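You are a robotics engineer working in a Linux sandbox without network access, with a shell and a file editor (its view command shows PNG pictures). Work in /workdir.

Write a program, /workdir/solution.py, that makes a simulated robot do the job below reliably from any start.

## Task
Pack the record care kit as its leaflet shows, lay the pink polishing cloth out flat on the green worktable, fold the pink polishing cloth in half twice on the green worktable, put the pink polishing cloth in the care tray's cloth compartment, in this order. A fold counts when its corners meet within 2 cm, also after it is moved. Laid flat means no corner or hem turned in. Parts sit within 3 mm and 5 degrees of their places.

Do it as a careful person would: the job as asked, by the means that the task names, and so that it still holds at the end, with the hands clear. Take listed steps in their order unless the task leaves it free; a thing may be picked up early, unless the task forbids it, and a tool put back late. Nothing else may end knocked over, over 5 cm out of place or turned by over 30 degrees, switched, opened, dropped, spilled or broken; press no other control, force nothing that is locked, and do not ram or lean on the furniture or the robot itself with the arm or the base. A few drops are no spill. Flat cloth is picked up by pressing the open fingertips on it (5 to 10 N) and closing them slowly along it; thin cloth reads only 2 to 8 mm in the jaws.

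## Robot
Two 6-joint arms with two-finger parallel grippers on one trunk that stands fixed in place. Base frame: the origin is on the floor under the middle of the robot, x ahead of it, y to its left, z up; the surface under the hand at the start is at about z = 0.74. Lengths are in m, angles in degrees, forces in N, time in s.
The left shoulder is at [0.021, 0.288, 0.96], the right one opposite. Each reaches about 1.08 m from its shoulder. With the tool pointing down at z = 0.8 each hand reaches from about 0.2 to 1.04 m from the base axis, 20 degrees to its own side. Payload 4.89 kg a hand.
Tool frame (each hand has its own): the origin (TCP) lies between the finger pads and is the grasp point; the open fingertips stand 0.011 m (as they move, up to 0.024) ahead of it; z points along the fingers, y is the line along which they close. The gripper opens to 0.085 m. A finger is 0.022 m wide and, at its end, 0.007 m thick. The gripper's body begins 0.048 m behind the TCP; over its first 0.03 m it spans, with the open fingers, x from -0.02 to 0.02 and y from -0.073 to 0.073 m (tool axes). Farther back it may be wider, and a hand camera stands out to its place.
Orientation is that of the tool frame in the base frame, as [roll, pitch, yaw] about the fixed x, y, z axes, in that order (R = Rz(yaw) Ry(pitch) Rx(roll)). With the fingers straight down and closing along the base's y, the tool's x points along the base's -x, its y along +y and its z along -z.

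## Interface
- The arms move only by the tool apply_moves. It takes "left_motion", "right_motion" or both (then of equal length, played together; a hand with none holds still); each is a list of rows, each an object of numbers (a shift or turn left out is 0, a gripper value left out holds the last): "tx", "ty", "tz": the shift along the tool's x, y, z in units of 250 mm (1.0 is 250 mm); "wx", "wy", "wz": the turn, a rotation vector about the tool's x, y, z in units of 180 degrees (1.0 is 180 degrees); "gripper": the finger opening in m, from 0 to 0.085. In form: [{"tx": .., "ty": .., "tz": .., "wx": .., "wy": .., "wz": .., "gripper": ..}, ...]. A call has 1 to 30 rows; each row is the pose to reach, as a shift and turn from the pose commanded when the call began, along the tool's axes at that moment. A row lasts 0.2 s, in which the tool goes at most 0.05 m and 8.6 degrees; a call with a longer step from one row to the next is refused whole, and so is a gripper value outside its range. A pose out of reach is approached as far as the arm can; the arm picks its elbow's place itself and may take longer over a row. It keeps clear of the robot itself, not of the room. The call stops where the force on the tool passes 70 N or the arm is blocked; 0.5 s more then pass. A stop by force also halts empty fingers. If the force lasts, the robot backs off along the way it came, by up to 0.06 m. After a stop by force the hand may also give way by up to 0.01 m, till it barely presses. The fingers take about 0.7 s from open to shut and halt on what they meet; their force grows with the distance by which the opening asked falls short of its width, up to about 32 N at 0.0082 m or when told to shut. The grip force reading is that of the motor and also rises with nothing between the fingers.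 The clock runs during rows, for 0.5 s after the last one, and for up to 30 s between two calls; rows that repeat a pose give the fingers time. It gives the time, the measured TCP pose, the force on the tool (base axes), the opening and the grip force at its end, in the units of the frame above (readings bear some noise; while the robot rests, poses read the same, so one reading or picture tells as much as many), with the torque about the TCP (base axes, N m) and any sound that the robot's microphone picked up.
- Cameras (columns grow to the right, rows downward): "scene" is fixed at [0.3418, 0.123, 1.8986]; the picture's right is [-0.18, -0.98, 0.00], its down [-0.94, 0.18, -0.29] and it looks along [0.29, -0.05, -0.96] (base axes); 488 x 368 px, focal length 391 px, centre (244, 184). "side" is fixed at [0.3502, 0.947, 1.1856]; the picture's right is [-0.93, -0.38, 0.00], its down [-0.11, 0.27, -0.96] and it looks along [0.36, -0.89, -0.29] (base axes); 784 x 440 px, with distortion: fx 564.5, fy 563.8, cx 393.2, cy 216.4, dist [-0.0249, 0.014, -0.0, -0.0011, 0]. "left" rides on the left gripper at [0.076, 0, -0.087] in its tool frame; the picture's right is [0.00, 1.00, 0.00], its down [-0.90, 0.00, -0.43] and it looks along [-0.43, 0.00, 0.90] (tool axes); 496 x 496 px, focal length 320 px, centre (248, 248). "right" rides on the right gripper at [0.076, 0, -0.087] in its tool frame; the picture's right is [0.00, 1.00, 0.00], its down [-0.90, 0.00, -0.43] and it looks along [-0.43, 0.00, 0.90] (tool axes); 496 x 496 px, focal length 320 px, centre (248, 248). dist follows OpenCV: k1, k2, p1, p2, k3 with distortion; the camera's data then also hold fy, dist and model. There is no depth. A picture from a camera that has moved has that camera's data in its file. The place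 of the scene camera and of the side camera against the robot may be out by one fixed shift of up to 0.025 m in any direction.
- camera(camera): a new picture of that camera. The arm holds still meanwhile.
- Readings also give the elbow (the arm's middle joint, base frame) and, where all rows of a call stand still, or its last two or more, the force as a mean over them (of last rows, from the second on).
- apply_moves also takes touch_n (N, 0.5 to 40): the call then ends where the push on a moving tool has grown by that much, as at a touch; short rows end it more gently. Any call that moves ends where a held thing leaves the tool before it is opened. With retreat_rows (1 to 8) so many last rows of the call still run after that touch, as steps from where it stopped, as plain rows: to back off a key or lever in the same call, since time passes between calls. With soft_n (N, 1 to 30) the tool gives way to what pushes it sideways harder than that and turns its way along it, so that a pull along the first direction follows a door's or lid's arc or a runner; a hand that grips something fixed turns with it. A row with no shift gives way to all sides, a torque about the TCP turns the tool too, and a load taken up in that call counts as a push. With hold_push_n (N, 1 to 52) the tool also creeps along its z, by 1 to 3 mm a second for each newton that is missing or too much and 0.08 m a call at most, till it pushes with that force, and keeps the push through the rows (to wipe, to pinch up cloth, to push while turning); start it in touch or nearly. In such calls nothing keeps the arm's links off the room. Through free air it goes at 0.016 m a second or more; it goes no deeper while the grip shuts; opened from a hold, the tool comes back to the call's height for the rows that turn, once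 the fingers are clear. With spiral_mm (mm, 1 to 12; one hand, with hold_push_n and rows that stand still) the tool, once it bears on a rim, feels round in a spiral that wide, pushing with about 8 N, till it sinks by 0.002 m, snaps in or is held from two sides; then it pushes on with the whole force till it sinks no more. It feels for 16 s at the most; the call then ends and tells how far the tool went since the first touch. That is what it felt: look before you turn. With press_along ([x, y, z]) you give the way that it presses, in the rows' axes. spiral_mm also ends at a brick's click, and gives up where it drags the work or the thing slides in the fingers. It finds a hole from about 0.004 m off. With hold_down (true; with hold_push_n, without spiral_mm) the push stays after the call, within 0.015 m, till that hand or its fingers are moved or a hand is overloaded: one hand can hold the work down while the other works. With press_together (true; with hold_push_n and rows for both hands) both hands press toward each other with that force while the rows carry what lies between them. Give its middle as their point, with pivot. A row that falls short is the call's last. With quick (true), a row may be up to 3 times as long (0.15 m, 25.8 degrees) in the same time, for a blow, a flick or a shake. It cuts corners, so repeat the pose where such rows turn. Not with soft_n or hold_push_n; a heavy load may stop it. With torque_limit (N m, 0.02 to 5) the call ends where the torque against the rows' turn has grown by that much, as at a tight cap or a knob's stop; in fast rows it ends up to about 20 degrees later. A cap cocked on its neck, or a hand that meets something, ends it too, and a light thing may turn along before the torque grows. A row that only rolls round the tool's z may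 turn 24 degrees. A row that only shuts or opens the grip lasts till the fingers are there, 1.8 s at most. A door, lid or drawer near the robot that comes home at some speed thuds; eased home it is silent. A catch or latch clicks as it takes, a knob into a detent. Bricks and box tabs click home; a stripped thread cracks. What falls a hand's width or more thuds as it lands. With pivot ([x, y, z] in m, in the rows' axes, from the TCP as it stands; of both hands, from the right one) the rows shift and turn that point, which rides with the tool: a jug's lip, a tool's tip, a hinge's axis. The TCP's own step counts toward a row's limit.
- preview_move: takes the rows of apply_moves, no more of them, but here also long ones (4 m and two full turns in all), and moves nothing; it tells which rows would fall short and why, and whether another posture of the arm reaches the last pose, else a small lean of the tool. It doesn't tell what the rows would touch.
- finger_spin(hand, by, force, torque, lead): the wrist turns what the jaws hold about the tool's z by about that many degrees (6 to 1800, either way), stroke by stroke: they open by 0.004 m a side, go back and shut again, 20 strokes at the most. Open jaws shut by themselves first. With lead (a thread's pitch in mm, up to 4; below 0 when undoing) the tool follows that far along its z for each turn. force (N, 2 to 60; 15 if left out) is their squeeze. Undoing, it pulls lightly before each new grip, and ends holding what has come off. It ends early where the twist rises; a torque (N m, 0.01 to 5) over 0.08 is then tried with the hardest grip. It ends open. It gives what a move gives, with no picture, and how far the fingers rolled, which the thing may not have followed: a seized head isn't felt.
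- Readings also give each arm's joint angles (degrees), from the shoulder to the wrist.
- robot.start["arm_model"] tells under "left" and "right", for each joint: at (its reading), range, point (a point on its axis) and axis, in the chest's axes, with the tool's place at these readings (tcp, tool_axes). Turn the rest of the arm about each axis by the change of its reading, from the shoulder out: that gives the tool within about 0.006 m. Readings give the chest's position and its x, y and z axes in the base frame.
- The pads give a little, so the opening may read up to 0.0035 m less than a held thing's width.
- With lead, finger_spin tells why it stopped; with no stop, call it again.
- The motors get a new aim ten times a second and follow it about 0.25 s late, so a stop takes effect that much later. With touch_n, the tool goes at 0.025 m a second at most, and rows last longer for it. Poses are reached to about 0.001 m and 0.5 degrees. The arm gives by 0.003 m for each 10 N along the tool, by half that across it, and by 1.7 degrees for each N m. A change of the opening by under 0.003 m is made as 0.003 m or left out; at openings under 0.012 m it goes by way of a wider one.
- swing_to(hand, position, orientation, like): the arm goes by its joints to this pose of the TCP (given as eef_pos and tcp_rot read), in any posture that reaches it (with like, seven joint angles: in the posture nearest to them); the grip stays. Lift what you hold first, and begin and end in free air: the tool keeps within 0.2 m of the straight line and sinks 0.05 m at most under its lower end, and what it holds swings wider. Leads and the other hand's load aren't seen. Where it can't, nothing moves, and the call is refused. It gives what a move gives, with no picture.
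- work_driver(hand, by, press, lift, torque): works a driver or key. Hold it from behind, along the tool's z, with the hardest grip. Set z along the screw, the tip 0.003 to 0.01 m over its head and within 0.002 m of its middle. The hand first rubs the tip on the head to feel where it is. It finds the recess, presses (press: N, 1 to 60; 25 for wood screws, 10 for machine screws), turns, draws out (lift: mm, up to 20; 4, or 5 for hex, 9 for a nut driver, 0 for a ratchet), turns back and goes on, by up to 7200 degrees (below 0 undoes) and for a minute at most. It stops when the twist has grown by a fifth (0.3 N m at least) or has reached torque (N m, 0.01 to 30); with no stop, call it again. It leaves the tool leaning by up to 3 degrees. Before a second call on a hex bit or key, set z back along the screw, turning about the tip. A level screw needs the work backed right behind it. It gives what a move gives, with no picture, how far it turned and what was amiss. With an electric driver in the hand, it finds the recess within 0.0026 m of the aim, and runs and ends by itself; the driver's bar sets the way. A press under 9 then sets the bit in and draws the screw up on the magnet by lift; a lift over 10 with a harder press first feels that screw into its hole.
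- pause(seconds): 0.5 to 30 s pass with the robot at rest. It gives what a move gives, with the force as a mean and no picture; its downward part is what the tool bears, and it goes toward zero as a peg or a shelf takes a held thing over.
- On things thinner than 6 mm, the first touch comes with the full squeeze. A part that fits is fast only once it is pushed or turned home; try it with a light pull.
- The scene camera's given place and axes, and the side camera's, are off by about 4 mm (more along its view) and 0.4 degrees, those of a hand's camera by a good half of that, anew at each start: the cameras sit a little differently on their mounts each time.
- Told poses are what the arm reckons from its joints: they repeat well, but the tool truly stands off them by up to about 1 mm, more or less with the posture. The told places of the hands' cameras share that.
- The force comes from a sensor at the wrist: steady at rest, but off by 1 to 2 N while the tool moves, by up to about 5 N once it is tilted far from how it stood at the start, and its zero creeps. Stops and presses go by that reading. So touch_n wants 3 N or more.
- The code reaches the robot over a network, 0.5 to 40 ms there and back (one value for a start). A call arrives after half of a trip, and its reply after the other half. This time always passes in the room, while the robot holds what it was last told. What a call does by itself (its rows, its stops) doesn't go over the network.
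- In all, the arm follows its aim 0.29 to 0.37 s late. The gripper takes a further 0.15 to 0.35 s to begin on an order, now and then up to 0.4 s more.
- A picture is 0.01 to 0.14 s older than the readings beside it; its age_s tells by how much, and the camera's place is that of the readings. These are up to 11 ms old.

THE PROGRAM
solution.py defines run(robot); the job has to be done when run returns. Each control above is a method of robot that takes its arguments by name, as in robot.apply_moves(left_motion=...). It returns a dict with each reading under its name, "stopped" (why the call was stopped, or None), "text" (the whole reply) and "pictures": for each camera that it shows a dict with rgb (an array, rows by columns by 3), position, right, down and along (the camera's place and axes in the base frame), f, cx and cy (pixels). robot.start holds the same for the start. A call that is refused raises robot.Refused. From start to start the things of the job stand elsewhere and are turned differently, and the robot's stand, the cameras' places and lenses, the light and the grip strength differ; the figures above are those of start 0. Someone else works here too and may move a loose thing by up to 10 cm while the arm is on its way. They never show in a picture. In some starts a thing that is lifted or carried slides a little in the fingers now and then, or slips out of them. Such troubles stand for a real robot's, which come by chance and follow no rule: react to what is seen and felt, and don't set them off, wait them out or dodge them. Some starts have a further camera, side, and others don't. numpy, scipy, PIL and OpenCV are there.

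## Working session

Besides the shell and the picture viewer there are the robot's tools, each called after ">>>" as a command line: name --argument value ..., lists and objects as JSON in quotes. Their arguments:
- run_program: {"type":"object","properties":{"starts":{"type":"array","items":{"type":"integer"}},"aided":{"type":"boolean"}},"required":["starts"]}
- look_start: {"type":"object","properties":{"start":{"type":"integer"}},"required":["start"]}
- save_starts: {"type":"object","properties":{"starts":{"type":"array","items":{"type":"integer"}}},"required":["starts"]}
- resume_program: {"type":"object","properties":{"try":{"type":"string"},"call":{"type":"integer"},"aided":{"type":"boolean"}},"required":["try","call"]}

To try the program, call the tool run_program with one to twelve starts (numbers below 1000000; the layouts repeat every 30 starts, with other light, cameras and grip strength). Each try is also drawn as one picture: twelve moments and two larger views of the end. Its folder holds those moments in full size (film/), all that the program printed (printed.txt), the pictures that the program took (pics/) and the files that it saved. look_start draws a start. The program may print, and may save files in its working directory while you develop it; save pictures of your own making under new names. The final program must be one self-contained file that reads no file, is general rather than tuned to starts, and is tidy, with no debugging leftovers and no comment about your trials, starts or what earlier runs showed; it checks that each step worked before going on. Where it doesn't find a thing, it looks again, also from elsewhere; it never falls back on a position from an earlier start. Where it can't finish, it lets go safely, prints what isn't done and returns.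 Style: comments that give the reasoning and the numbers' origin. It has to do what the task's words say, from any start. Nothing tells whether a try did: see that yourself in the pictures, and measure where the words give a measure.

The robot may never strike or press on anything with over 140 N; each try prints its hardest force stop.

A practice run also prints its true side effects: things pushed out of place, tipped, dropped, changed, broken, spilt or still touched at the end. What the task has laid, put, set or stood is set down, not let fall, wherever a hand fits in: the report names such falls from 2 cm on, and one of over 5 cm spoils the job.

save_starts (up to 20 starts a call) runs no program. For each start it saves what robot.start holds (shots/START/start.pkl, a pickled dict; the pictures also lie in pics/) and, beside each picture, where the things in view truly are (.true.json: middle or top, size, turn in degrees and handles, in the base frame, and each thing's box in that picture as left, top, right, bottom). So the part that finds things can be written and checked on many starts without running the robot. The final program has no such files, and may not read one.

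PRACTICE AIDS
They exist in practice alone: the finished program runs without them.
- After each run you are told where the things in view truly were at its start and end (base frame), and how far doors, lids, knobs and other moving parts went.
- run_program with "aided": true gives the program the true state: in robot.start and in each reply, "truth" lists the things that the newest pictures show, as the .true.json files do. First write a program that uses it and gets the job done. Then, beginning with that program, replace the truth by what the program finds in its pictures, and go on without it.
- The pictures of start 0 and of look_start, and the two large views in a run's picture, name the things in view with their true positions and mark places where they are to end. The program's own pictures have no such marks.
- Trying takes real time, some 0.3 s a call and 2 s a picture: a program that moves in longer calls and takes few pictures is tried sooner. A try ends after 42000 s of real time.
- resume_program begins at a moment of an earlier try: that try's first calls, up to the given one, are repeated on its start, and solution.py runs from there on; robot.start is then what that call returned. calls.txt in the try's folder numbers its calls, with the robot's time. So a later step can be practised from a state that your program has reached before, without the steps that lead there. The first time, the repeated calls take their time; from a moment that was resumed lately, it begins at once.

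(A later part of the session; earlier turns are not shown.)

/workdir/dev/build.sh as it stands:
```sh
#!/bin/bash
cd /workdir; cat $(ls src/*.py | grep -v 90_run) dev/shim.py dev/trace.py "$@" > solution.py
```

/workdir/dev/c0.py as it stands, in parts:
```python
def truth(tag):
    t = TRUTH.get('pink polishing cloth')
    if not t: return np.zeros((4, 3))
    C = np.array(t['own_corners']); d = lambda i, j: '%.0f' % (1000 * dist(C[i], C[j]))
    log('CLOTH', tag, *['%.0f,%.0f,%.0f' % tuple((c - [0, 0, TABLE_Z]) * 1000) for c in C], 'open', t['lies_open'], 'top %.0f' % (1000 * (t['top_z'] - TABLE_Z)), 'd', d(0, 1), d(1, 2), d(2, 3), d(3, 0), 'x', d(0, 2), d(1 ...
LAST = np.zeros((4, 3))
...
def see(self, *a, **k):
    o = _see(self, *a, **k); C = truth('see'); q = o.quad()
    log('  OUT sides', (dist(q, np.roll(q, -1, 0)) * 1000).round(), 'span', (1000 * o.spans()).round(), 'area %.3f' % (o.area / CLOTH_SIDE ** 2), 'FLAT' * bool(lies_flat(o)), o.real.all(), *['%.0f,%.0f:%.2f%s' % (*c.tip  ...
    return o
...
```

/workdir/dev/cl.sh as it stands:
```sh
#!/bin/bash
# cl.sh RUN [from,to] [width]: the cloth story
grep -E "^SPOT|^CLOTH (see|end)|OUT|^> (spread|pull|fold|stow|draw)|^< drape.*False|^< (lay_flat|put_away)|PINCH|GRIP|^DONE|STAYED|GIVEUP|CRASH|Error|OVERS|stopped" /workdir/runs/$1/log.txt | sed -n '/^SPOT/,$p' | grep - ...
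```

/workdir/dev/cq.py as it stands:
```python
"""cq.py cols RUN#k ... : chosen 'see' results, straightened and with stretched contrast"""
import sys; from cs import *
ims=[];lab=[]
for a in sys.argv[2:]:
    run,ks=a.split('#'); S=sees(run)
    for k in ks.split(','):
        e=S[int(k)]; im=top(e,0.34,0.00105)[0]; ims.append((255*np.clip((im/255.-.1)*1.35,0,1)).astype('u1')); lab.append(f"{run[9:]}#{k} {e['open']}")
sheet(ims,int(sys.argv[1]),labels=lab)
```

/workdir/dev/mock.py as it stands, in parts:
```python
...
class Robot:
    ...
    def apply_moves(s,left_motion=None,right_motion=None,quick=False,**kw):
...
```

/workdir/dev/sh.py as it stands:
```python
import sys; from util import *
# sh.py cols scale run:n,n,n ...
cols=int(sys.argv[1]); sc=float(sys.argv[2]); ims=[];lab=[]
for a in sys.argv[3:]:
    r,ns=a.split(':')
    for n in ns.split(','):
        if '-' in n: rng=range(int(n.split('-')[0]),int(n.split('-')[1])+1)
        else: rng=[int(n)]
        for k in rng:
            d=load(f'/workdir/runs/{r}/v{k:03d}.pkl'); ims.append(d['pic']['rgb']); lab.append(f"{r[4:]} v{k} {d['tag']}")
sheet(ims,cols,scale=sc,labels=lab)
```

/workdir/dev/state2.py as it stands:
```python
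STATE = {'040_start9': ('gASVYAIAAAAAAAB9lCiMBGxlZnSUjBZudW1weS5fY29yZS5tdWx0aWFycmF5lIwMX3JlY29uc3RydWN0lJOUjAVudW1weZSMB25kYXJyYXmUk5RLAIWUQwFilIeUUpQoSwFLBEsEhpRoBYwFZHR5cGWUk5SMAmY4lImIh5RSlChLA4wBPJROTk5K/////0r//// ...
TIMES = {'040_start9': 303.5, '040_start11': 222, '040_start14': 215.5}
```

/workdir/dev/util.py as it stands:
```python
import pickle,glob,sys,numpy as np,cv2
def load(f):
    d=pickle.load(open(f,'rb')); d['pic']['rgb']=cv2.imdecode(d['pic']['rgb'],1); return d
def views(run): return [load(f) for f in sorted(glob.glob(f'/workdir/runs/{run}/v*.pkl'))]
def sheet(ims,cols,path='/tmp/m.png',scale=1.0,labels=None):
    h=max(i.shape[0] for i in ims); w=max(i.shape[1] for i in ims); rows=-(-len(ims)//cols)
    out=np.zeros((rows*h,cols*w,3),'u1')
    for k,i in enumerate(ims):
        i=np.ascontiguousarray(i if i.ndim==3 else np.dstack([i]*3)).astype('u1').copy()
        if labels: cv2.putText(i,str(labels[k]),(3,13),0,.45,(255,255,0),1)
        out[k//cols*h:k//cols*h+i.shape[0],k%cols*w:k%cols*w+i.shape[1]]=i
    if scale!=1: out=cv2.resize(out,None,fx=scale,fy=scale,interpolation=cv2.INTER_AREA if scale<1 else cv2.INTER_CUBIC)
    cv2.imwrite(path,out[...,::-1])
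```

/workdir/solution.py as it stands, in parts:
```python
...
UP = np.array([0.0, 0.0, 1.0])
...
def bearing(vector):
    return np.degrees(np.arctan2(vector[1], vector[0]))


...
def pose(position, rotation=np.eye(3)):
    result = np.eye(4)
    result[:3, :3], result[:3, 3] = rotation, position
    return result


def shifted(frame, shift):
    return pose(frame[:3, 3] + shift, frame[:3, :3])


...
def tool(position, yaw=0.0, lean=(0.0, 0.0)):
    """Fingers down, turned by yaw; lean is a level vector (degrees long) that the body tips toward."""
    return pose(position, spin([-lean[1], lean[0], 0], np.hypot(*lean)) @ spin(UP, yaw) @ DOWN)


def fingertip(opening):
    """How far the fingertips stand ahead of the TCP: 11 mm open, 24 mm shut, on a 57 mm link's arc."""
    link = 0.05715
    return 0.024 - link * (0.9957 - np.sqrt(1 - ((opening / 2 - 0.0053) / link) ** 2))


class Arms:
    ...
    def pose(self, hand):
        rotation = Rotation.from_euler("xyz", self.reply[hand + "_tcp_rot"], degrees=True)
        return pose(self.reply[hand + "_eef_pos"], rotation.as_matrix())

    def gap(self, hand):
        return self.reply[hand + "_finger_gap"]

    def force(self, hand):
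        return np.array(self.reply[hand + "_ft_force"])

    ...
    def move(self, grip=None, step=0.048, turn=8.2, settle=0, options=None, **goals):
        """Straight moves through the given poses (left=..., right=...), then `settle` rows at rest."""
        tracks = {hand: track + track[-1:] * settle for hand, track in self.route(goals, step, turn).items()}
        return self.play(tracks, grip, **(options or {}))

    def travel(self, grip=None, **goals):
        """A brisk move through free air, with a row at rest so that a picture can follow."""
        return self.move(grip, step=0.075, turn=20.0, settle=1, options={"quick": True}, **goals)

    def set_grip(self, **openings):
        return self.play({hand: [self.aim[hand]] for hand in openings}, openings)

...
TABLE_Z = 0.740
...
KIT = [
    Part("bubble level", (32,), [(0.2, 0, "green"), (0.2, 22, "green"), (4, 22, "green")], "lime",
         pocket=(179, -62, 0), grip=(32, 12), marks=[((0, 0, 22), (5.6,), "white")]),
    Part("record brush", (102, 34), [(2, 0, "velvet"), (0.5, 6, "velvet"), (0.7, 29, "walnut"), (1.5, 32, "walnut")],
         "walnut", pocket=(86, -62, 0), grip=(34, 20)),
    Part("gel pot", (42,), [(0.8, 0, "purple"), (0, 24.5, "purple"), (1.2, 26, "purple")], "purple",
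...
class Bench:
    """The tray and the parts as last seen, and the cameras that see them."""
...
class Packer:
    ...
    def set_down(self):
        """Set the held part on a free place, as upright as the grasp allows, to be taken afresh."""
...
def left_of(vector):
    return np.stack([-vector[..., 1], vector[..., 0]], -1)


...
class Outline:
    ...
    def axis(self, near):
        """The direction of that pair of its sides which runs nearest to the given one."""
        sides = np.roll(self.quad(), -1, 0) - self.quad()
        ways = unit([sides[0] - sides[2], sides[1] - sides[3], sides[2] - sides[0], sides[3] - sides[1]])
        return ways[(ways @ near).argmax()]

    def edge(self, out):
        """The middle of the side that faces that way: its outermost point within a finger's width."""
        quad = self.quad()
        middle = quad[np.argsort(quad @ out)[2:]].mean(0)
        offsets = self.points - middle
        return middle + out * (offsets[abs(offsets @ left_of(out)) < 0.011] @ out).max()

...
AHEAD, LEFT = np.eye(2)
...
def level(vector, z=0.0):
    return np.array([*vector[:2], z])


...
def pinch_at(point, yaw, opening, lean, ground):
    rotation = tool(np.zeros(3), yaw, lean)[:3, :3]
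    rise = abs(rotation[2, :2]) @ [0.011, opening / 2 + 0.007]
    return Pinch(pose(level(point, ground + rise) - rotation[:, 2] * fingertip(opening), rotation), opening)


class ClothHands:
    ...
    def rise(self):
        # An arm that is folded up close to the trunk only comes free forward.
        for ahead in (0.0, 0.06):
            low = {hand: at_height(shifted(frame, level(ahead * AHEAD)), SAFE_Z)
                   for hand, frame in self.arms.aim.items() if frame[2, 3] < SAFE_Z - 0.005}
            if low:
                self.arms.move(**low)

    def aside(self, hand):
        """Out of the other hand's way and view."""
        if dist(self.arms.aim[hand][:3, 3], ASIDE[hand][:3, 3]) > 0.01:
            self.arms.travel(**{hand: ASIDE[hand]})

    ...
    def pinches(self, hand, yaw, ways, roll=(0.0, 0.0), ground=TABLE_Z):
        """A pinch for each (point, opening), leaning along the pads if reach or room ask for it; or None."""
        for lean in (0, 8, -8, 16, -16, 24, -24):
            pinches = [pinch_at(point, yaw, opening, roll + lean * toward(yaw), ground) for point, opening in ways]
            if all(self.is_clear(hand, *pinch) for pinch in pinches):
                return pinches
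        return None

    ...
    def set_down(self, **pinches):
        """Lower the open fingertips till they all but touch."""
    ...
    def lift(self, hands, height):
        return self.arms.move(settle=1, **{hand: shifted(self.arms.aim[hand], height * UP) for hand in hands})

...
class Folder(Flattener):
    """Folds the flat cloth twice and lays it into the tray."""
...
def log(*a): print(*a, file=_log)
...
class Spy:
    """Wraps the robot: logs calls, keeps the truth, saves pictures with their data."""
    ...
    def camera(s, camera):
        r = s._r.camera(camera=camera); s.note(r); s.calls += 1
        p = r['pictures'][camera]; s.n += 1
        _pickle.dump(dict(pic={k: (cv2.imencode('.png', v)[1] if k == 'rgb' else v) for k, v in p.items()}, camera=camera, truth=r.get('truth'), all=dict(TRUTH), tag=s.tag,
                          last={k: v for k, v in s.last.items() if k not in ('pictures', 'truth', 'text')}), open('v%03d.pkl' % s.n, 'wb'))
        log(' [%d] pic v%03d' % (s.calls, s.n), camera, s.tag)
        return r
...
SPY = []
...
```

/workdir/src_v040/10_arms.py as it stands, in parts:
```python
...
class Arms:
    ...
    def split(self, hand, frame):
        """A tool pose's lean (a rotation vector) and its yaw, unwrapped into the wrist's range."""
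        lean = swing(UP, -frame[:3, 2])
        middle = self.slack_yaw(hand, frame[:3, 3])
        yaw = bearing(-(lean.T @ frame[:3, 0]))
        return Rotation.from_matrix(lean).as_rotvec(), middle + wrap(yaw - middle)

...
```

```bash
cd /workdir && cat > dev/r2.py <<'E'

KEY = []
def resumed(body):
    def run(robot):
        import base64
        try:
            r = Spy(robot); SPY.append(r); r.camera('scene')
            key = min(STATE, key=lambda k: abs(TIMES[k] - r.start['time'])); KEY.append(key)
            bench = Bench(r); bench.mount, bench.tray = _pickle.loads(base64.b64decode(STATE[key][0])); bench.packed = list(KIT)
            f = Folder(bench); f.spot = np.array(STATE[key][1]); tx, ty = STATE[key][2]
            P = f.plan.points; f.bare = (P[..., 0] > tx - 0.32) & (P[..., 0] < tx + 0.27) & (P[..., 1] > ty + 0.19) & (P[..., 1] < ty + 0.69); f.far_x = tx + 0.21
            f.place = truth('start')[:, :2].mean(0) - [0, 0.06]
            body(r, f); log('DONE')
        except GiveUp as e: log('GIVEUP', e)
        except Exception:
            import traceback; log('CRASH', traceback.format_exc())
        SPY[0].camera('scene'); truth('end')
    return run
def shot(tag, cams=('side',)):
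    for c in cams: SPY[0].camera(c)
    return truth(tag)
E
cat > dev/h1.py <<'E'
def raw(A, hand, rows):
    A.reply = A.robot.apply_moves(**{hand + '_motion': [dict(tz=z / 0.25, **({} if g is None else dict(gripper=g))) for z, g in rows]})
    return '%.0f/%.1f/%.1f' % (A.force(hand)[2], 1000 * A.gap(hand), 1000 * (A.pose(hand)[2, 3] + -fingertip(A.gap(hand)) - TABLE_Z))
def trial(self, cloth, s, inset, force, opening):
    out = cloth.axis(LEFT); heading = bearing(out); A = self.arms; hem = cloth.edge(out) + s * left_of(out)
    left = self.pinches("left", heading - 180, [(hem - inset * out, opening)])[0]
    A.aim['left'][2, 3] < 0.85 and A.move(left=shifted(A.aim['left'], 0.03 * UP)); A.travel(left=shifted(left.frame, 0.05 * UP), grip={'left': opening}); self.set_down(left=left)
    C0 = LAST.copy(); d = 0.001 + 0.0003 * force; notes = [raw(A, 'left', [(d / 2, None), (d, None), (d, None)])]; z = d; g0 = opening
    for gs in ((0.038, 0.030), (0.022, 0.014), (0.0,)):
        rows = [(fingertip(g0) - fingertip(g), g) for g in gs]; notes.append(raw(A, 'left', rows)); z += rows[-1][0]; g0 = gs[-1]
    notes.append(raw(A, 'left', [(-z, None), (-z, None)]))
    self.lift(['left'], 0.010); C = shot('up', ('left',))
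    log('  PINCH', s, inset, force, opening, *notes, 'moved', ((C - C0)[:, :2] @ left_of(out) * 1000).round())
    self.lift(['left'], -0.006); A.set_grip(left=0.03); self.lift(['left'], 0.03); shot('after', ('left',))
def body(r, f):
    cloth = f.see((0.33, 0.4)); f.rise(); f.aside('right'); f.arms.travel(left=tool(level(cloth.middle + [0, 0.06], 0.9), -75))
    for args in TRIALS: trial(f, cloth, *args)
run = resumed(body)
E
echo "TRIALS = ((0.0, 0.005, 20, 0.046), (-0.08, 0.005, 10, 0.046), (0.08, 0.005, 32, 0.046))" > /tmp/t.py; dev/build.sh dev/c0.py dev/state2.py dev/r2.py /tmp/t.py dev/h1.py; python -c "import runpy; runpy.run_path('solution.py')"
```

```text
(no output)
```

>>> resume_program --try "040_start11" --call 135 --aided true

```text
start 11: the program ran to its end; ended at 289 s after 50 calls; force stops 0; side effects: none; picture: runs/047_start11/film.png
truly, at the start (base frame, m): record care tray middle [0.577, -0.25, 0.761], turned -90.0 degrees; blue cleaner bottle middle [0.436, -0.035, 0.796], turned -85.0 degrees; orange cleaner bottle middle [0.43, -0.435, 0.776], turned -93.0 degrees; yellow stylus brush middle [0.423, -0.119, 0.774], turned -46.0 degrees; silver record weight middle [0.347, -0.067, 0.768], turned -121.0 degrees; black stylus scale middle [0.378, -0.516, 0.751], turned -52.0 degrees; walnut record brush middle [0.365, -0.29, 0.765], turned -94.0 degrees; green bubble level middle [0.375, -0.145, 0.76], turned 12.0 degrees; brass spindle adapter middle [0.446, -0.362, 0.765], turned -82.0 degrees; red stylus box middle [0.43, -0.198, 0.762], turned -85.0 degrees; purple stylus gel pot middle [0.433, -0.282, 0.762], turned -95.0 degrees; pink polishing cloth middle [0.63, 0.334, 0.758], its own corners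 [[0.693, 0.438, 0.741], [0.646, 0.35, 0.741], [0.704, 0.257, 0.741], [0.524, 0.328, 0.741]], 35% lying open; green worktable top [0.62, -0.23, 0.74], turned -90.0 degrees; care tray's cloth compartment top [0.577, -0.129, 0.755], turned -90.0 degrees; beige work board middle [0.505, -0.25, 0.744], turned -90.0 degrees; care kit leaflet middle [0.992, 0.211, 0.975], turned -90.0 degrees
truly, at the end (base frame, m): record care tray middle [0.577, -0.25, 0.761], turned -90.0 degrees; blue cleaner bottle middle [0.635, -0.304, 0.802], turned -67.0 degrees; orange cleaner bottle middle [0.43, -0.435, 0.776], turned -93.0 degrees; yellow stylus brush middle [0.423, -0.119, 0.774], turned -46.0 degrees; silver record weight middle [0.575, -0.315, 0.774], turned -124.0 degrees; black stylus scale middle [0.378, -0.516, 0.751], turned -52.0 degrees; walnut record brush middle [0.365, -0.29, 0.765], turned -94.0 degrees; green bubble level middle [0.375, -0.145, 0.76], turned 12.0 degrees; brass spindle adapter middle [0.446, -0.362, 0.765], turned -82.0 degrees; red stylus box middle [0.43, -0.198, 0.762], turned -85.0 degrees; purple stylus gel pot middle [0.433, -0.282, 0.762], turned -95.0 degrees; pink polishing cloth middle [0.576, 0.161, 0.743], its own corners [[0.459, 0.198, 0.744], [0.671, 0.251, 0.743], [0.674, 0.251, 0.741], [0.45, 0.196, 0.743]], 49% lying open; green worktable top [0.62, -0.23, 0.74], turned -90.0 degrees; care tray's cloth compartment top [0.577, -0.129, 0.755], turned -90.0 degrees; beige work board middle [0.505, -0.25, 0.744], turned -90.0 degrees
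```

```bash
cd /workdir; grep -E "PINCH|^CLOTH|CRASH|Error|stopped|pic v" runs/047_start11/log.txt | cut -c1-150; tail -3 runs/047_start11/log.txt | cut -c1-100; grep apply runs/047_start11/log.txt | sed -n 8,14p | cut -c1-150; cd dev; python sh.py 3 0.8 047_start11:3-8
```

```text
 [1] pic v001 scene 
CLOTH start 440,177,8 686,243,3 687,243,1 437,176,3 open 0.52 top 8 d 255 2 259 6 x 256 258
 [3] pic v002 right 
CLOTH see 440,177,8 686,243,3 687,243,1 437,176,3 open 0.52 top 8 d 255 2 259 6 x 256 258
 [15] pic v003 left 
CLOTH up 456,197,8 665,250,3 667,250,1 453,197,3 open 0.48 top 26 d 216 3 220 6 x 218 219
  PINCH 0.0 0.005 20 0.046 15/46.8/2.2 16/30.0/2.3 15/12.4/2.2 28/6.3/1.9 5/6.1/2.2 moved [-21.  18.  17. -21.]
 [19] pic v004 left 
CLOTH after 453,195,7 669,249,3 671,250,1 451,196,3 open 0.49 top 23 d 223 3 227 5 x 225 224
 [30] pic v005 left 
CLOTH up 452,195,8 651,243,5 671,251,1 450,195,3 open 0.49 top 24 d 205 22 228 5 x 226 207
  PINCH -0.08 0.005 10 0.046 9/46.4/2.4 9/27.9/2.3 8/12.4/2.5 7/3.6/2.3 5/2.3/2.5 moved [ 1. 19. -0.  1.]
 [34] pic v006 left 
CLOTH after 452,195,8 667,249,3 672,251,1 450,195,3 open 0.5 top 18 d 222 6 229 5 x 227 224
 [45] pic v007 left 
CLOTH up 469,200,4 671,251,3 674,251,1 453,196,3 open 0.48 top 25 d 208 4 228 17 x 211 225
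  PINCH 0.08 0.005 32 0.046 27/47.3/2.3 18/30.9/2.3 11/13.2/2.4 19/2.3/2.1 8/2.3/2.3 moved [-18.  -4.  -2.  -3.]
 [49] pic v008 left 
CLOTH after 459,198,4 671,251,3 674,251,1 450,196,3 open 0.49 top 19 d 219 4 231 9 x 221 228
 [50] pic v009 scene 
CLOTH end 459,198,4 671,251,3 674,251,1 450,196,3 open 0.49 top 19 d 219 4 231 9 x 221 228
DONE
 [50] pic v009 scene 
CLOTH end 459,198,4 671,251,3 674,251,1 450,196,3 open 0.49 top 19 d 219 4 231 9 x 221 228
 [10] apply 2  real 20/64 t 234.2  ('l', [0.5644, 0.2077, 0.7657], [179.9, 0.4, 105.6], [-0.4, -0.3, 15.6], 0.03)
 [11] apply 2  real 17/81 t 235.7  ('l', [0.5638, 0.2077, 0.7664], [179.9, 0.2, 105.6], [-2.0, -0.7, 15.1], 0.0124)
 [12] apply 1  real 75/156 t 241.4  ('l', [0.564, 0.2076, 0.7661], [179.7, 0.4, 105.6], [-7.6, 2.0, 28.1], 0.0063)
 [13] apply 2  real 15/171 t 242.4  ('l', [0.5634, 0.2079, 0.7664], [179.8, 0.4, 105.6], [-0.7, 0.0, 5.0], 0.0061)
 [14] apply 2  real 14/185 t 243.5  ('l', [0.5633, 0.2078, 0.7744], [179.8, 0.3, 105.6], [0.6, 0.5, -0.2], 0.0061)
 [16] apply 2  real 9/194 t 244.6  ('l', [0.5633, 0.208, 0.7688], [179.9, 0.3, 105.6], [0.3, 0.2, 1.0], 0.0061)
 [17] apply 1  real 9/203 t 245.8  ('l', [0.5634, 0.208, 0.7689], [179.9, 0.3, 105.6], [0.5, 0.3, 0.9], 0.03)
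```

View /tmp/m.png

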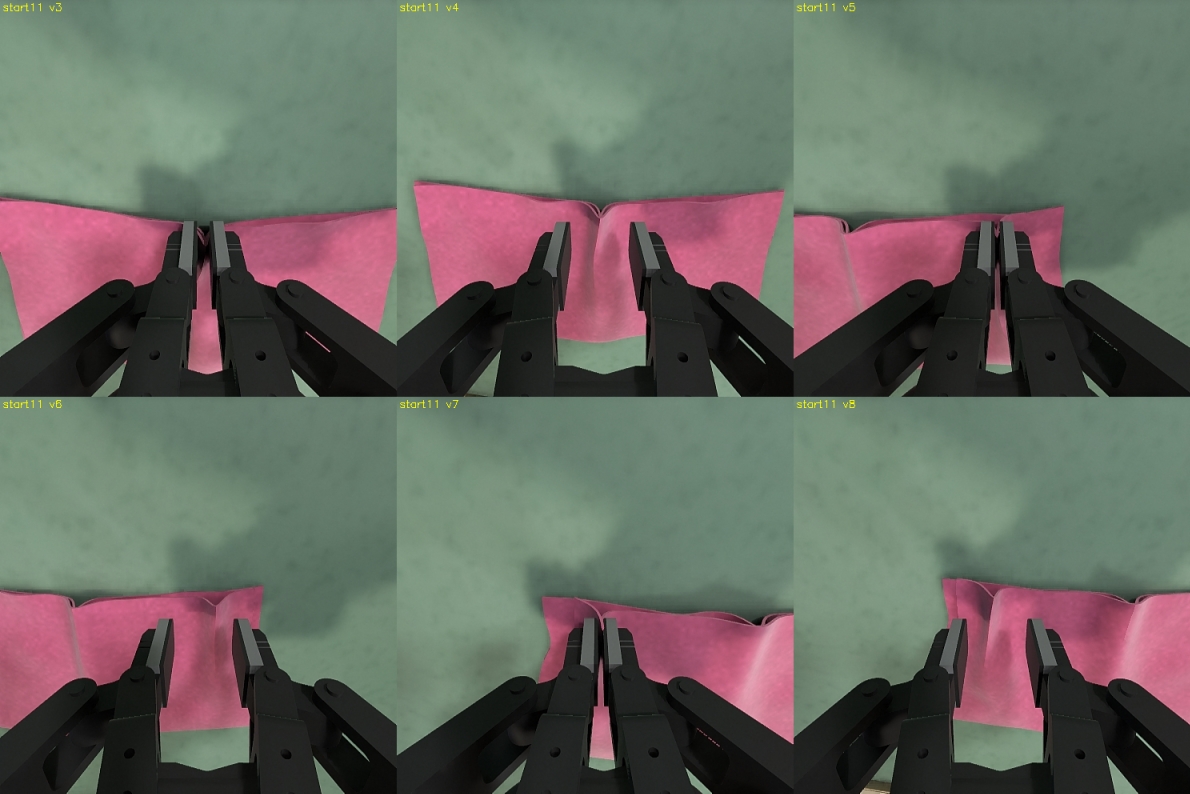

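```bash
cd /workdir && python - <<'E'
import re,glob,numpy as np
import collections
D=collections.defaultdict(list)
for f in glob.glob('runs/046_*/log.txt'):
    tag=''
    for l in open(f):
        if l.startswith('> '): tag=l.split()[1] if l.split()[1]!='draw' else tag
        if 'hold_push_n' in l and 'apply 8' in l:
            for h,p,r,F,g in re.findall(r"\('([lr])', \[(.*?)\], \[(.*?)\], \[(.*?)\], ([0-9.]+)\)",l):
                p,r,F=[eval('['+x+']') for x in (p,r,F)]
                if abs(r[1])<1 and abs(abs(r[0])-180)<1 or tag=='fold_twice': D[tag,h].append((p[2]*1000-764,F[2],float(g)*1000))
for k,v in sorted(D.items()):
    v=np.array(v); print(k,len(v),'z',np.percentile(v[:,0],[10,50,90]).round(1),'F',np.percentile(v[:,1],[10,50,90]).round(0),'gap',np.percentile(v[:,2],[10,50,90]).round(1))
E
cd dev; python - <<'E'
from util import *
ims=[];lab=[]
for r,n in (('047_start11',3),('047_start11',4),('047_start11',5),('047_start11',6),('047_start11',7),('047_start11',8)):
    d=load(f'/workdir/runs/{r}/v{n:03d}.pkl'); im=d['pic']['rgb'][220:330,170:330]; ims.append((255*(im/255.)**0.6).astype('u1')); lab.append(str(n))
sheet(ims,3,scale=3,labels=lab)
E
```

```text
('fold_once', 'l') 11 z [1.5 1.8 2.1] F [ 2.  6. 10.] gap [2.4 2.8 2.9]
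('fold_once', 'r') 11 z [1.1 1.6 2.1] F [6. 7. 8.] gap [2.7 2.9 2.9]
('fold_twice', 'l') 11 z [2.1 2.2 2.5] F [11. 19. 41.] gap [2.8 3.6 4.9]
('fold_twice', 'r') 11 z [1.3 1.7 2.3] F [19. 20. 21.] gap [3.  3.1 4. ]
('pull', 'l') 50 z [-0.1  0.4  3. ] F [5. 7. 8.] gap [1.2 2.8 8.4]
('pull', 'r') 1 z [19.6 19.6 19.6] F [7. 7. 7.] gap [11.3 11.3 11.3]
('spread', 'l') 136 z [-1.8  0.1  2.4] F [2. 7. 8.] gap [ 1.6  2.8 44.9]
('spread', 'r') 147 z [-1.6  0.1  1.8] F [1. 7. 8.] gap [ 0.4  2.4 45.3]
('stow', 'r') 7 z [-0.4  0.1  0.9] F [6. 7. 8.] gap [3.5 4.3 5.1]
```

View /tmp/m.png

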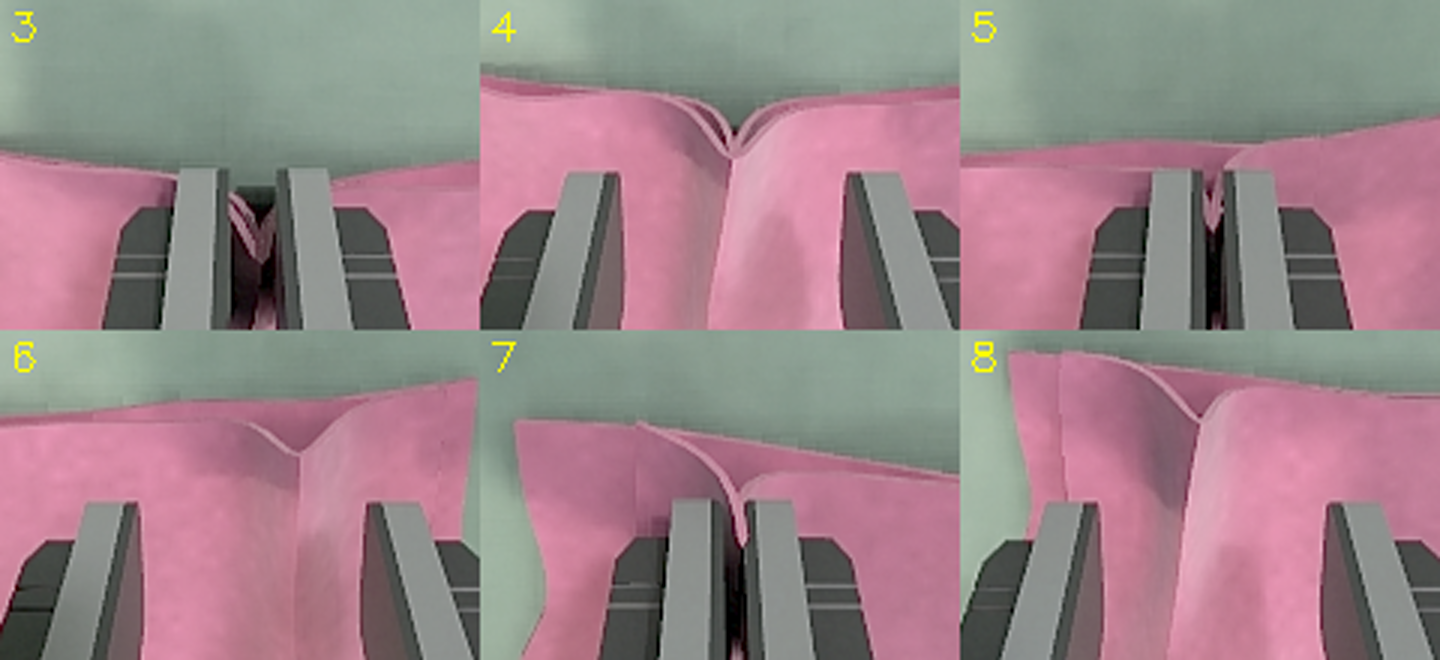

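```bash
cd /workdir && cat > dev/h2.py <<'E'
def raw(A, hand, rows, R):
    def row(z, g):
        v = R.T @ [0, 0, -z]
        return dict(tx=v[0] / 0.25, ty=v[1] / 0.25, tz=v[2] / 0.25, **({} if g is None else dict(gripper=g)))
    A.reply = A.robot.apply_moves(**{hand + '_motion': [row(*r) for r in rows]})
    return '%.0f/%.1f/%.1f' % (A.force(hand)[2], 1000 * A.gap(hand), 1000 * (A.pose(hand)[2, 3] - fingertip(A.gap(hand)) * -R[2, 2] - 0.011 * abs(R[2, 0]) - TABLE_Z))
def trial(self, cloth, s, overlap, lean, force, opening=0.046):
    out = cloth.axis(LEFT); heading = bearing(out); A = self.arms; mid = cloth.edge(out) + s * left_of(out)
    off = cloth.points - mid; near = off[(abs(abs(off @ left_of(out)) - 0.026) < 0.004) & (off @ out > -0.04)]; hem = mid + out * (near @ out).mean()
    left = pinch_at(hem - (overlap - 0.011 * np.cos(np.radians(lean))) * out, heading - 180, opening, lean * out, TABLE_Z); R = left.frame[:3, :3]
    A.move(left=[shifted(left.frame, 0.014 * UP), shifted(left.frame, 0.004 * UP), shifted(left.frame, 0.003 * UP)], grip={'left': opening}, settle=1)
    C0 = shot('before', ('scene',)); d = 0.0025 + 0.0003 * force; e = fingertip(opening) - fingertip(0.030)
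    notes = [raw(A, 'left', [(d / 2, None), (d, None), (d, None), (d + e / 2, 0.038), (d + e, 0.030)], R)]
    C = shot('up', ('left',))
    raw(A, 'left', [(-e / 2, 0.038), (-e, opening), (-e, opening), (-e - d - 0.012, None)], R); A.aim['left'] = shifted(A.aim['left'], 0.012 * UP)
    log('  PINCH', s, overlap, lean, force, *notes, 'moved', ((C - C0)[:, :2] @ left_of(out) * 1000).round())
def body(r, f):
    for s in PLACES:
        cloth = f.see((0.33, 0.4)); f.rise(); f.aside('right'); f.arms.travel(left=tool(level(cloth.middle + [0, 0.06], 0.82), -75), grip={'left': 0.046})
        for args in TRIALS: trial(f, cloth, s, *args)
        f.arms.travel(left=shifted(f.arms.aim['left'], 0.05 * UP))
run = resumed(body)
E
cat > /tmp/t.py <<'E'
PLACES = (0.0, -0.064, 0.064)
TRIALS = ((0.026, 0, 18), (0.016, 0, 18), (0.007, 0, 18), (0.018, 12, 18), (0.005, -12, 18), (0.026, 15, 18))
E
dev/build.sh dev/c0.py dev/state2.py dev/r2.py /tmp/t.py dev/h2.py; python -c "import runpy; runpy.run_path('solution.py')"
```

```text
(no output)
```

>>> resume_program --try "040_start11" --call 135 --aided true

```text
start 11: the program ran to its end; ended at 361 s after 111 calls; force stops 0; side effects: none; picture: runs/048_start11/film.png
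truly, at the start (base frame, m): record care tray middle [0.577, -0.25, 0.761], turned -90.0 degrees; blue cleaner bottle middle [0.436, -0.035, 0.796], turned -85.0 degrees; orange cleaner bottle middle [0.43, -0.435, 0.776], turned -93.0 degrees; yellow stylus brush middle [0.423, -0.119, 0.774], turned -46.0 degrees; silver record weight middle [0.347, -0.067, 0.768], turned -121.0 degrees; black stylus scale middle [0.378, -0.516, 0.751], turned -52.0 degrees; walnut record brush middle [0.365, -0.29, 0.765], turned -94.0 degrees; green bubble level middle [0.375, -0.145, 0.76], turned 12.0 degrees; brass spindle adapter middle [0.446, -0.362, 0.765], turned -82.0 degrees; red stylus box middle [0.43, -0.198, 0.762], turned -85.0 degrees; purple stylus gel pot middle [0.433, -0.282, 0.762], turned -95.0 degrees; pink polishing cloth middle [0.63, 0.334, 0.758], its own corners [[0.693, 0.438, 0.741], [0.646, 0.35, 0.741], [0.704, 0.257, 0.741], [0.524, 0.328, 0.741]], 35% lying open; green worktable top [0.62, -0.23, 0.74], turned -90.0 degrees; care tray's cloth compartment top [0.577, -0.129, 0.755], turned -90.0 degrees; beige work board middle [0.505, -0.25, 0.744], turned -90.0 degrees; care kit leaflet middle [0.992, 0.211, 0.975], turned -90.0 degrees
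truly, at the end (base frame, m): record care tray middle [0.577, -0.25, 0.761], turned -90.0 degrees; blue cleaner bottle middle [0.635, -0.304, 0.802], turned -67.0 degrees; orange cleaner bottle middle [0.43, -0.435, 0.776], turned -93.0 degrees; yellow stylus brush middle [0.423, -0.119, 0.774], turned -46.0 degrees; silver record weight middle [0.575, -0.315, 0.774], turned -124.0 degrees; black stylus scale middle [0.378, -0.516, 0.751], turned -52.0 degrees; walnut record brush middle [0.365, -0.29, 0.765], turned -94.0 degrees; green bubble level middle [0.375, -0.145, 0.76], turned 12.0 degrees; brass spindle adapter middle [0.446, -0.362, 0.765], turned -82.0 degrees; red stylus box middle [0.43, -0.198, 0.762], turned -85.0 degrees; purple stylus gel pot middle [0.433, -0.282, 0.762], turned -95.0 degrees; pink polishing cloth middle [0.592, 0.172, 0.742], its own corners [[0.463, 0.209, 0.748], [0.695, 0.256, 0.746], [0.702, 0.257, 0.741], [0.461, 0.21, 0.742]], 51% lying open; green worktable top [0.62, -0.23, 0.74], turned -90.0 degrees; care tray's cloth compartment top [0.577, -0.129, 0.755], turned -90.0 degrees; beige work board middle [0.505, -0.25, 0.744], turned -90.0 degrees
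```

```bash
cd /workdir; grep -E "PINCH|^CLOTH see|CRASH|Error|stopped" runs/048_start11/log.txt | cut -c1-150; cd dev; python - <<'E'
from util import *
import glob
ims=[];lab=[]
for f in sorted(glob.glob('/workdir/runs/048_start11/v*.pkl')):
    d=load(f)
    if d['camera']!='left': continue
    im=d['pic']['rgb'][220:330,170:330]; ims.append((255*(im/255.)**0.6).astype('u1')); lab.append(f[-7:-4])
sheet(ims,6,scale=1.6,labels=lab)
E
```

```text
CLOTH see 440,177,8 686,243,3 687,243,1 437,176,3 open 0.52 top 8 d 255 2 259 6 x 256 258
  PINCH 0.0 0.026 0 18 17/28.8/2.1 moved [-12.  11.   9. -13.]
  PINCH 0.0 0.016 0 18 17/29.2/2.1 moved [-10.   8.   8. -10.]
  PINCH 0.0 0.007 0 18 17/29.2/1.8 moved [-10.   6.   6. -10.]
  PINCH 0.0 0.018 12 18 14/27.9/0.9 moved [-10.   9.   8.  -9.]
  PINCH 0.0 0.005 -12 18 19/29.6/1.0 moved [ -9.   7.   6. -10.]
  PINCH 0.0 0.026 15 18 14/27.3/1.1 moved [-11.   9.   8. -11.]
CLOTH see 451,189,8 680,251,4 684,251,1 449,189,3 open 0.51 top 15 d 237 5 243 5 x 241 239
  PINCH -0.064 0.026 0 18 17/30.4/2.1 moved [1. 8. 6. 1.]
  PINCH -0.064 0.016 0 18 17/27.3/2.2 moved [-0.  7.  6. -1.]
  PINCH -0.064 0.007 0 18 17/30.0/1.8 moved [-1.  7.  7. -2.]
  PINCH -0.064 0.018 12 18 14/29.2/0.8 moved [-3.  8.  5. -3.]
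  PINCH -0.064 0.005 -12 18 18/29.6/1.7 moved [-4. 10.  7. -3.]
  PINCH -0.064 0.026 15 18 15/28.3/2.1 moved [-10.  10.   7.  -9.]
CLOTH see 464,209,8 692,255,6 700,257,1 461,209,3 open 0.51 top 16 d 233 10 244 6 x 241 236
  PINCH 0.064 0.026 0 18 18/28.3/2.2 moved [-8. -1.  0. -8.]
  PINCH 0.064 0.016 0 18 18/28.3/2.1 moved [-12.   0.   0.  -9.]
  PINCH 0.064 0.007 0 18 24/28.8/1.9 moved [-10.   0.   0.  -9.]
  PINCH 0.064 0.018 12 18 19/28.8/1.1 moved [-12.  -1.  -1.  -9.]
  PINCH 0.064 0.005 -12 18 18/29.2/1.4 moved [-11.   0.   0. -10.]
  PINCH 0.064 0.026 15 18 13/28.3/1.5 moved [-11.  -1.  -1. -10.]
```

View /tmp/m.png

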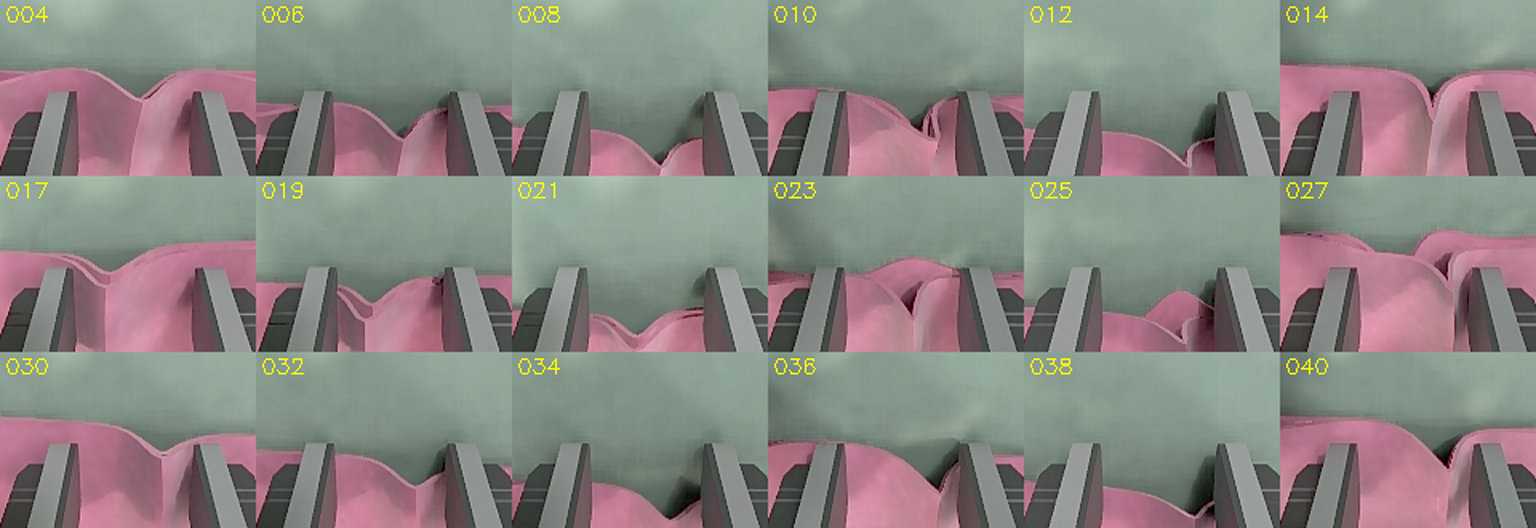

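```bash
cd /workdir && dev/cl.sh 046_start12 28,46 200; echo; sed -n '/^SPOT/,$p' runs/046_start12/log.txt | tail -14 | cut -c1-260; echo; dev/cl.sh 046_start28 8,24 200
```

```text
  OUT sides [249. 236. 248. 243.] span [253. 262.] area 0.950  True 720,116:0.58*2 707,364:0.56*1 474,115:0.51*3 470,369:0.48*0
> spread [-1. -0.]
 [151] apply 2  t 249.9 stopped in row 2 (right hand): the held thing left the tool;
  PINCH l 480,360 g60 lean0 -> 1.6; r 482,125 g60 lean0 -> 0.0;
  PINCH r 486,130 g70 lean0 -> 0.0;
see 473,359,1 702,367,1 719,115,1 476,129,2 open 0.94 top 16 d 229 253 243 230 x 346 328
  OUT sides [228. 240. 242. 252.] span [251. 263.] area 0.939  True 721,116:0.59*2 704,367:0.51*1 480,118:0.40*3 472,363:0.36*0
> spread [-1. -0.]
  PINCH l 696,356 g61 lean0 -> 2.6; r 482,355 g60 lean0 -> 0.3;
 [172] apply 2  t 289.9 stopped in row 2 (right hand): the held thing left the tool;
  PINCH r 486,352 g70 lean0 -> 0.0;
see 481,361,1 717,363,1 719,115,1 472,132,1 open 0.95 top 14 d 236 248 248 229 x 342 337
  OUT sides [234. 141. 201. 154.] span [234. 240.] area 0.618  False 483,362:0.17*0
> pull ([0.483 0.362],[-0.726  0.688],111.8,0.1732,0.788)
  PINCH l 493,354 g60 lean0 -> 3.2;
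> draw left,45,True
see 469,122,16 564,275,3 772,293,4 558,240,2 open 0.51 top 28 d 181 209 220 148 x 348 36
  OUT sides [  9. 348.  12. 352.] span [163. 352.] area 0.495  True 772,295:0.70*2 465,123:0.53*0 524,281:0.15- 583,322:0.11-
> spread [-1. -0.]

CLOTH see 469,122,16 564,275,3 772,293,4 558,240,2 open 0.51 top 28 d 181 209 220 148 x 348 36
  OUT sides [ 11. 346.  13. 354.] span [161. 353.] area 0.494  True 771,295:0.66*2 463,123:0.56*0 522,280:0.18- 582,322:0.12-
> spread {left,right},{left,right},[-1. -0.]
 [320] apply 10 {'quick': True} real 6/2364 t 487.5  ('l', [0.7534, 0.3643, 0.9216], [-179.8, -24.2, 29.0], [0.6, 0.5, -1.3], 0.0602) ('r', [0.5343, 0.1944, 0.9182], [180.0, -0.1, 153.3], [-0.8, 0.0, 0.2], 0.0851) stops so far: 7
 [321] apply 3 {'quick': True} real 3/2367 t 488.9  ('l', [0.7527, 0.3416, 0.9043], [-179.8, -24.3, 29.1], [0.8, 0.3, -0.6], 0.0602) ('r', [0.5346, 0.2145, 0.9031], [180.0, -0.1, 153.3], [0.4, 0.0, 0.6], 0.0605) stops so far: 7
< take  -> False
 [322] pic v073 scene spread:{left,right},{left,right
CLOTH letgo 469,122,16 564,275,3 772,293,4 558,240,2 open 0.51 top 28 d 181 209 220 148 x 348 36
 [323] apply 1  real 2/2370 t 489.6  ('l', [0.7527, 0.3416, 0.9044], [-179.8, -24.3, 29.1], [0.9, 0.3, -0.4], 0.0602) ('r', [0.5347, 0.2145, 0.9031], [180.0, -0.1, 153.3], [-0.1, 0.1, 0.5], 0.0605) stops so far: 7
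 [324] apply 3  real 2/2372 t 490.4  ('l', [0.7529, 0.3416, 0.9043], [-179.8, -24.3, 29.0], [0.9, 0.3, -0.4], 0.0602) ('r', [0.5347, 0.2144, 0.9198], [180.0, -0.1, 153.3], [0.3, 0.0, -0.9], 0.0605) stops so far: 7
< spread {left,right},{left,right},[-1. -0.] -> None
GIVEUP the cloth could not be laid flat
 [325] pic v074 scene lay_flat:
CLOTH end 469,122,16 564,275,3 772,293,4 558,240,2 open 0.51 top 28 d 181 209 220 148 x 348 36

see 636,451,1 695,464,4 824,268,1 575,216,1 open 0.74 top 35 d 60 235 254 243 x 262 276
  OUT sides [244. 100. 251. 249.] span [251. 258.] area 0.722  True 572,215:0.65*3 821,267:0.65*2 591,469:0.38-
> spread [1. 0.]
 [72] apply 2  t 106.8 stopped in row 2 (right hand): the held thing left the tool;
  PINCH l 809,271 g60 lean0 -> 2.4; r 581,225 g60 lean0 -> 0.0;
 [75] apply 8 {'hold_push_n': 7.0} t 111.8 stopped in row 4 (right hand): the held thing left the tool;
 [77] apply 2  t 117.5 stopped in row 2 (right hand): the held thing left the tool;
  PINCH r 585,230 g71 lean0 -> 0.0;
see 636,451,1 699,462,1 827,270,17 586,217,1 open 0.7 top 31 d 64 231 247 239 x 264 270
  OUT sides [243.  99. 251. 247.] span [248. 261.] area 0.695  True 827,269:0.70*2 583,215:0.51*3 593,469:0.50- 685,476:0.15-
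> spread [1. 0.]
 [89] apply 8 {'hold_push_n': 7.0} t 134.8 stopped in row 5 (left hand): the held thing left the tool;
 [91] apply 2  t 139.6 stopped in row 2 (right hand): the held thing left the tool;
  PINCH l 816,273 g60 lean0 -> 2.4; r 593,226 g60 lean0 -> 0.0;
 [94] apply 8 {'hold_push_n': 7.0} t 144.7 stopped in row 4 (right hand): the held thing left the tool;
 [96] apply 2  t 150.6 stopped in row 2 (right hand): the held thing left the tool;
  PINCH r 595,230 g71 lean0 -> 0.0;
```

```bash
cd /workdir/dev && python cq.py 6 046_start15#2,3,4,5,6,7,8,9,10,11,12,13 046_start5#1,2,3,4,5,6,7,8 046_start3#2,3,4,5
```

```text
(no output)
```

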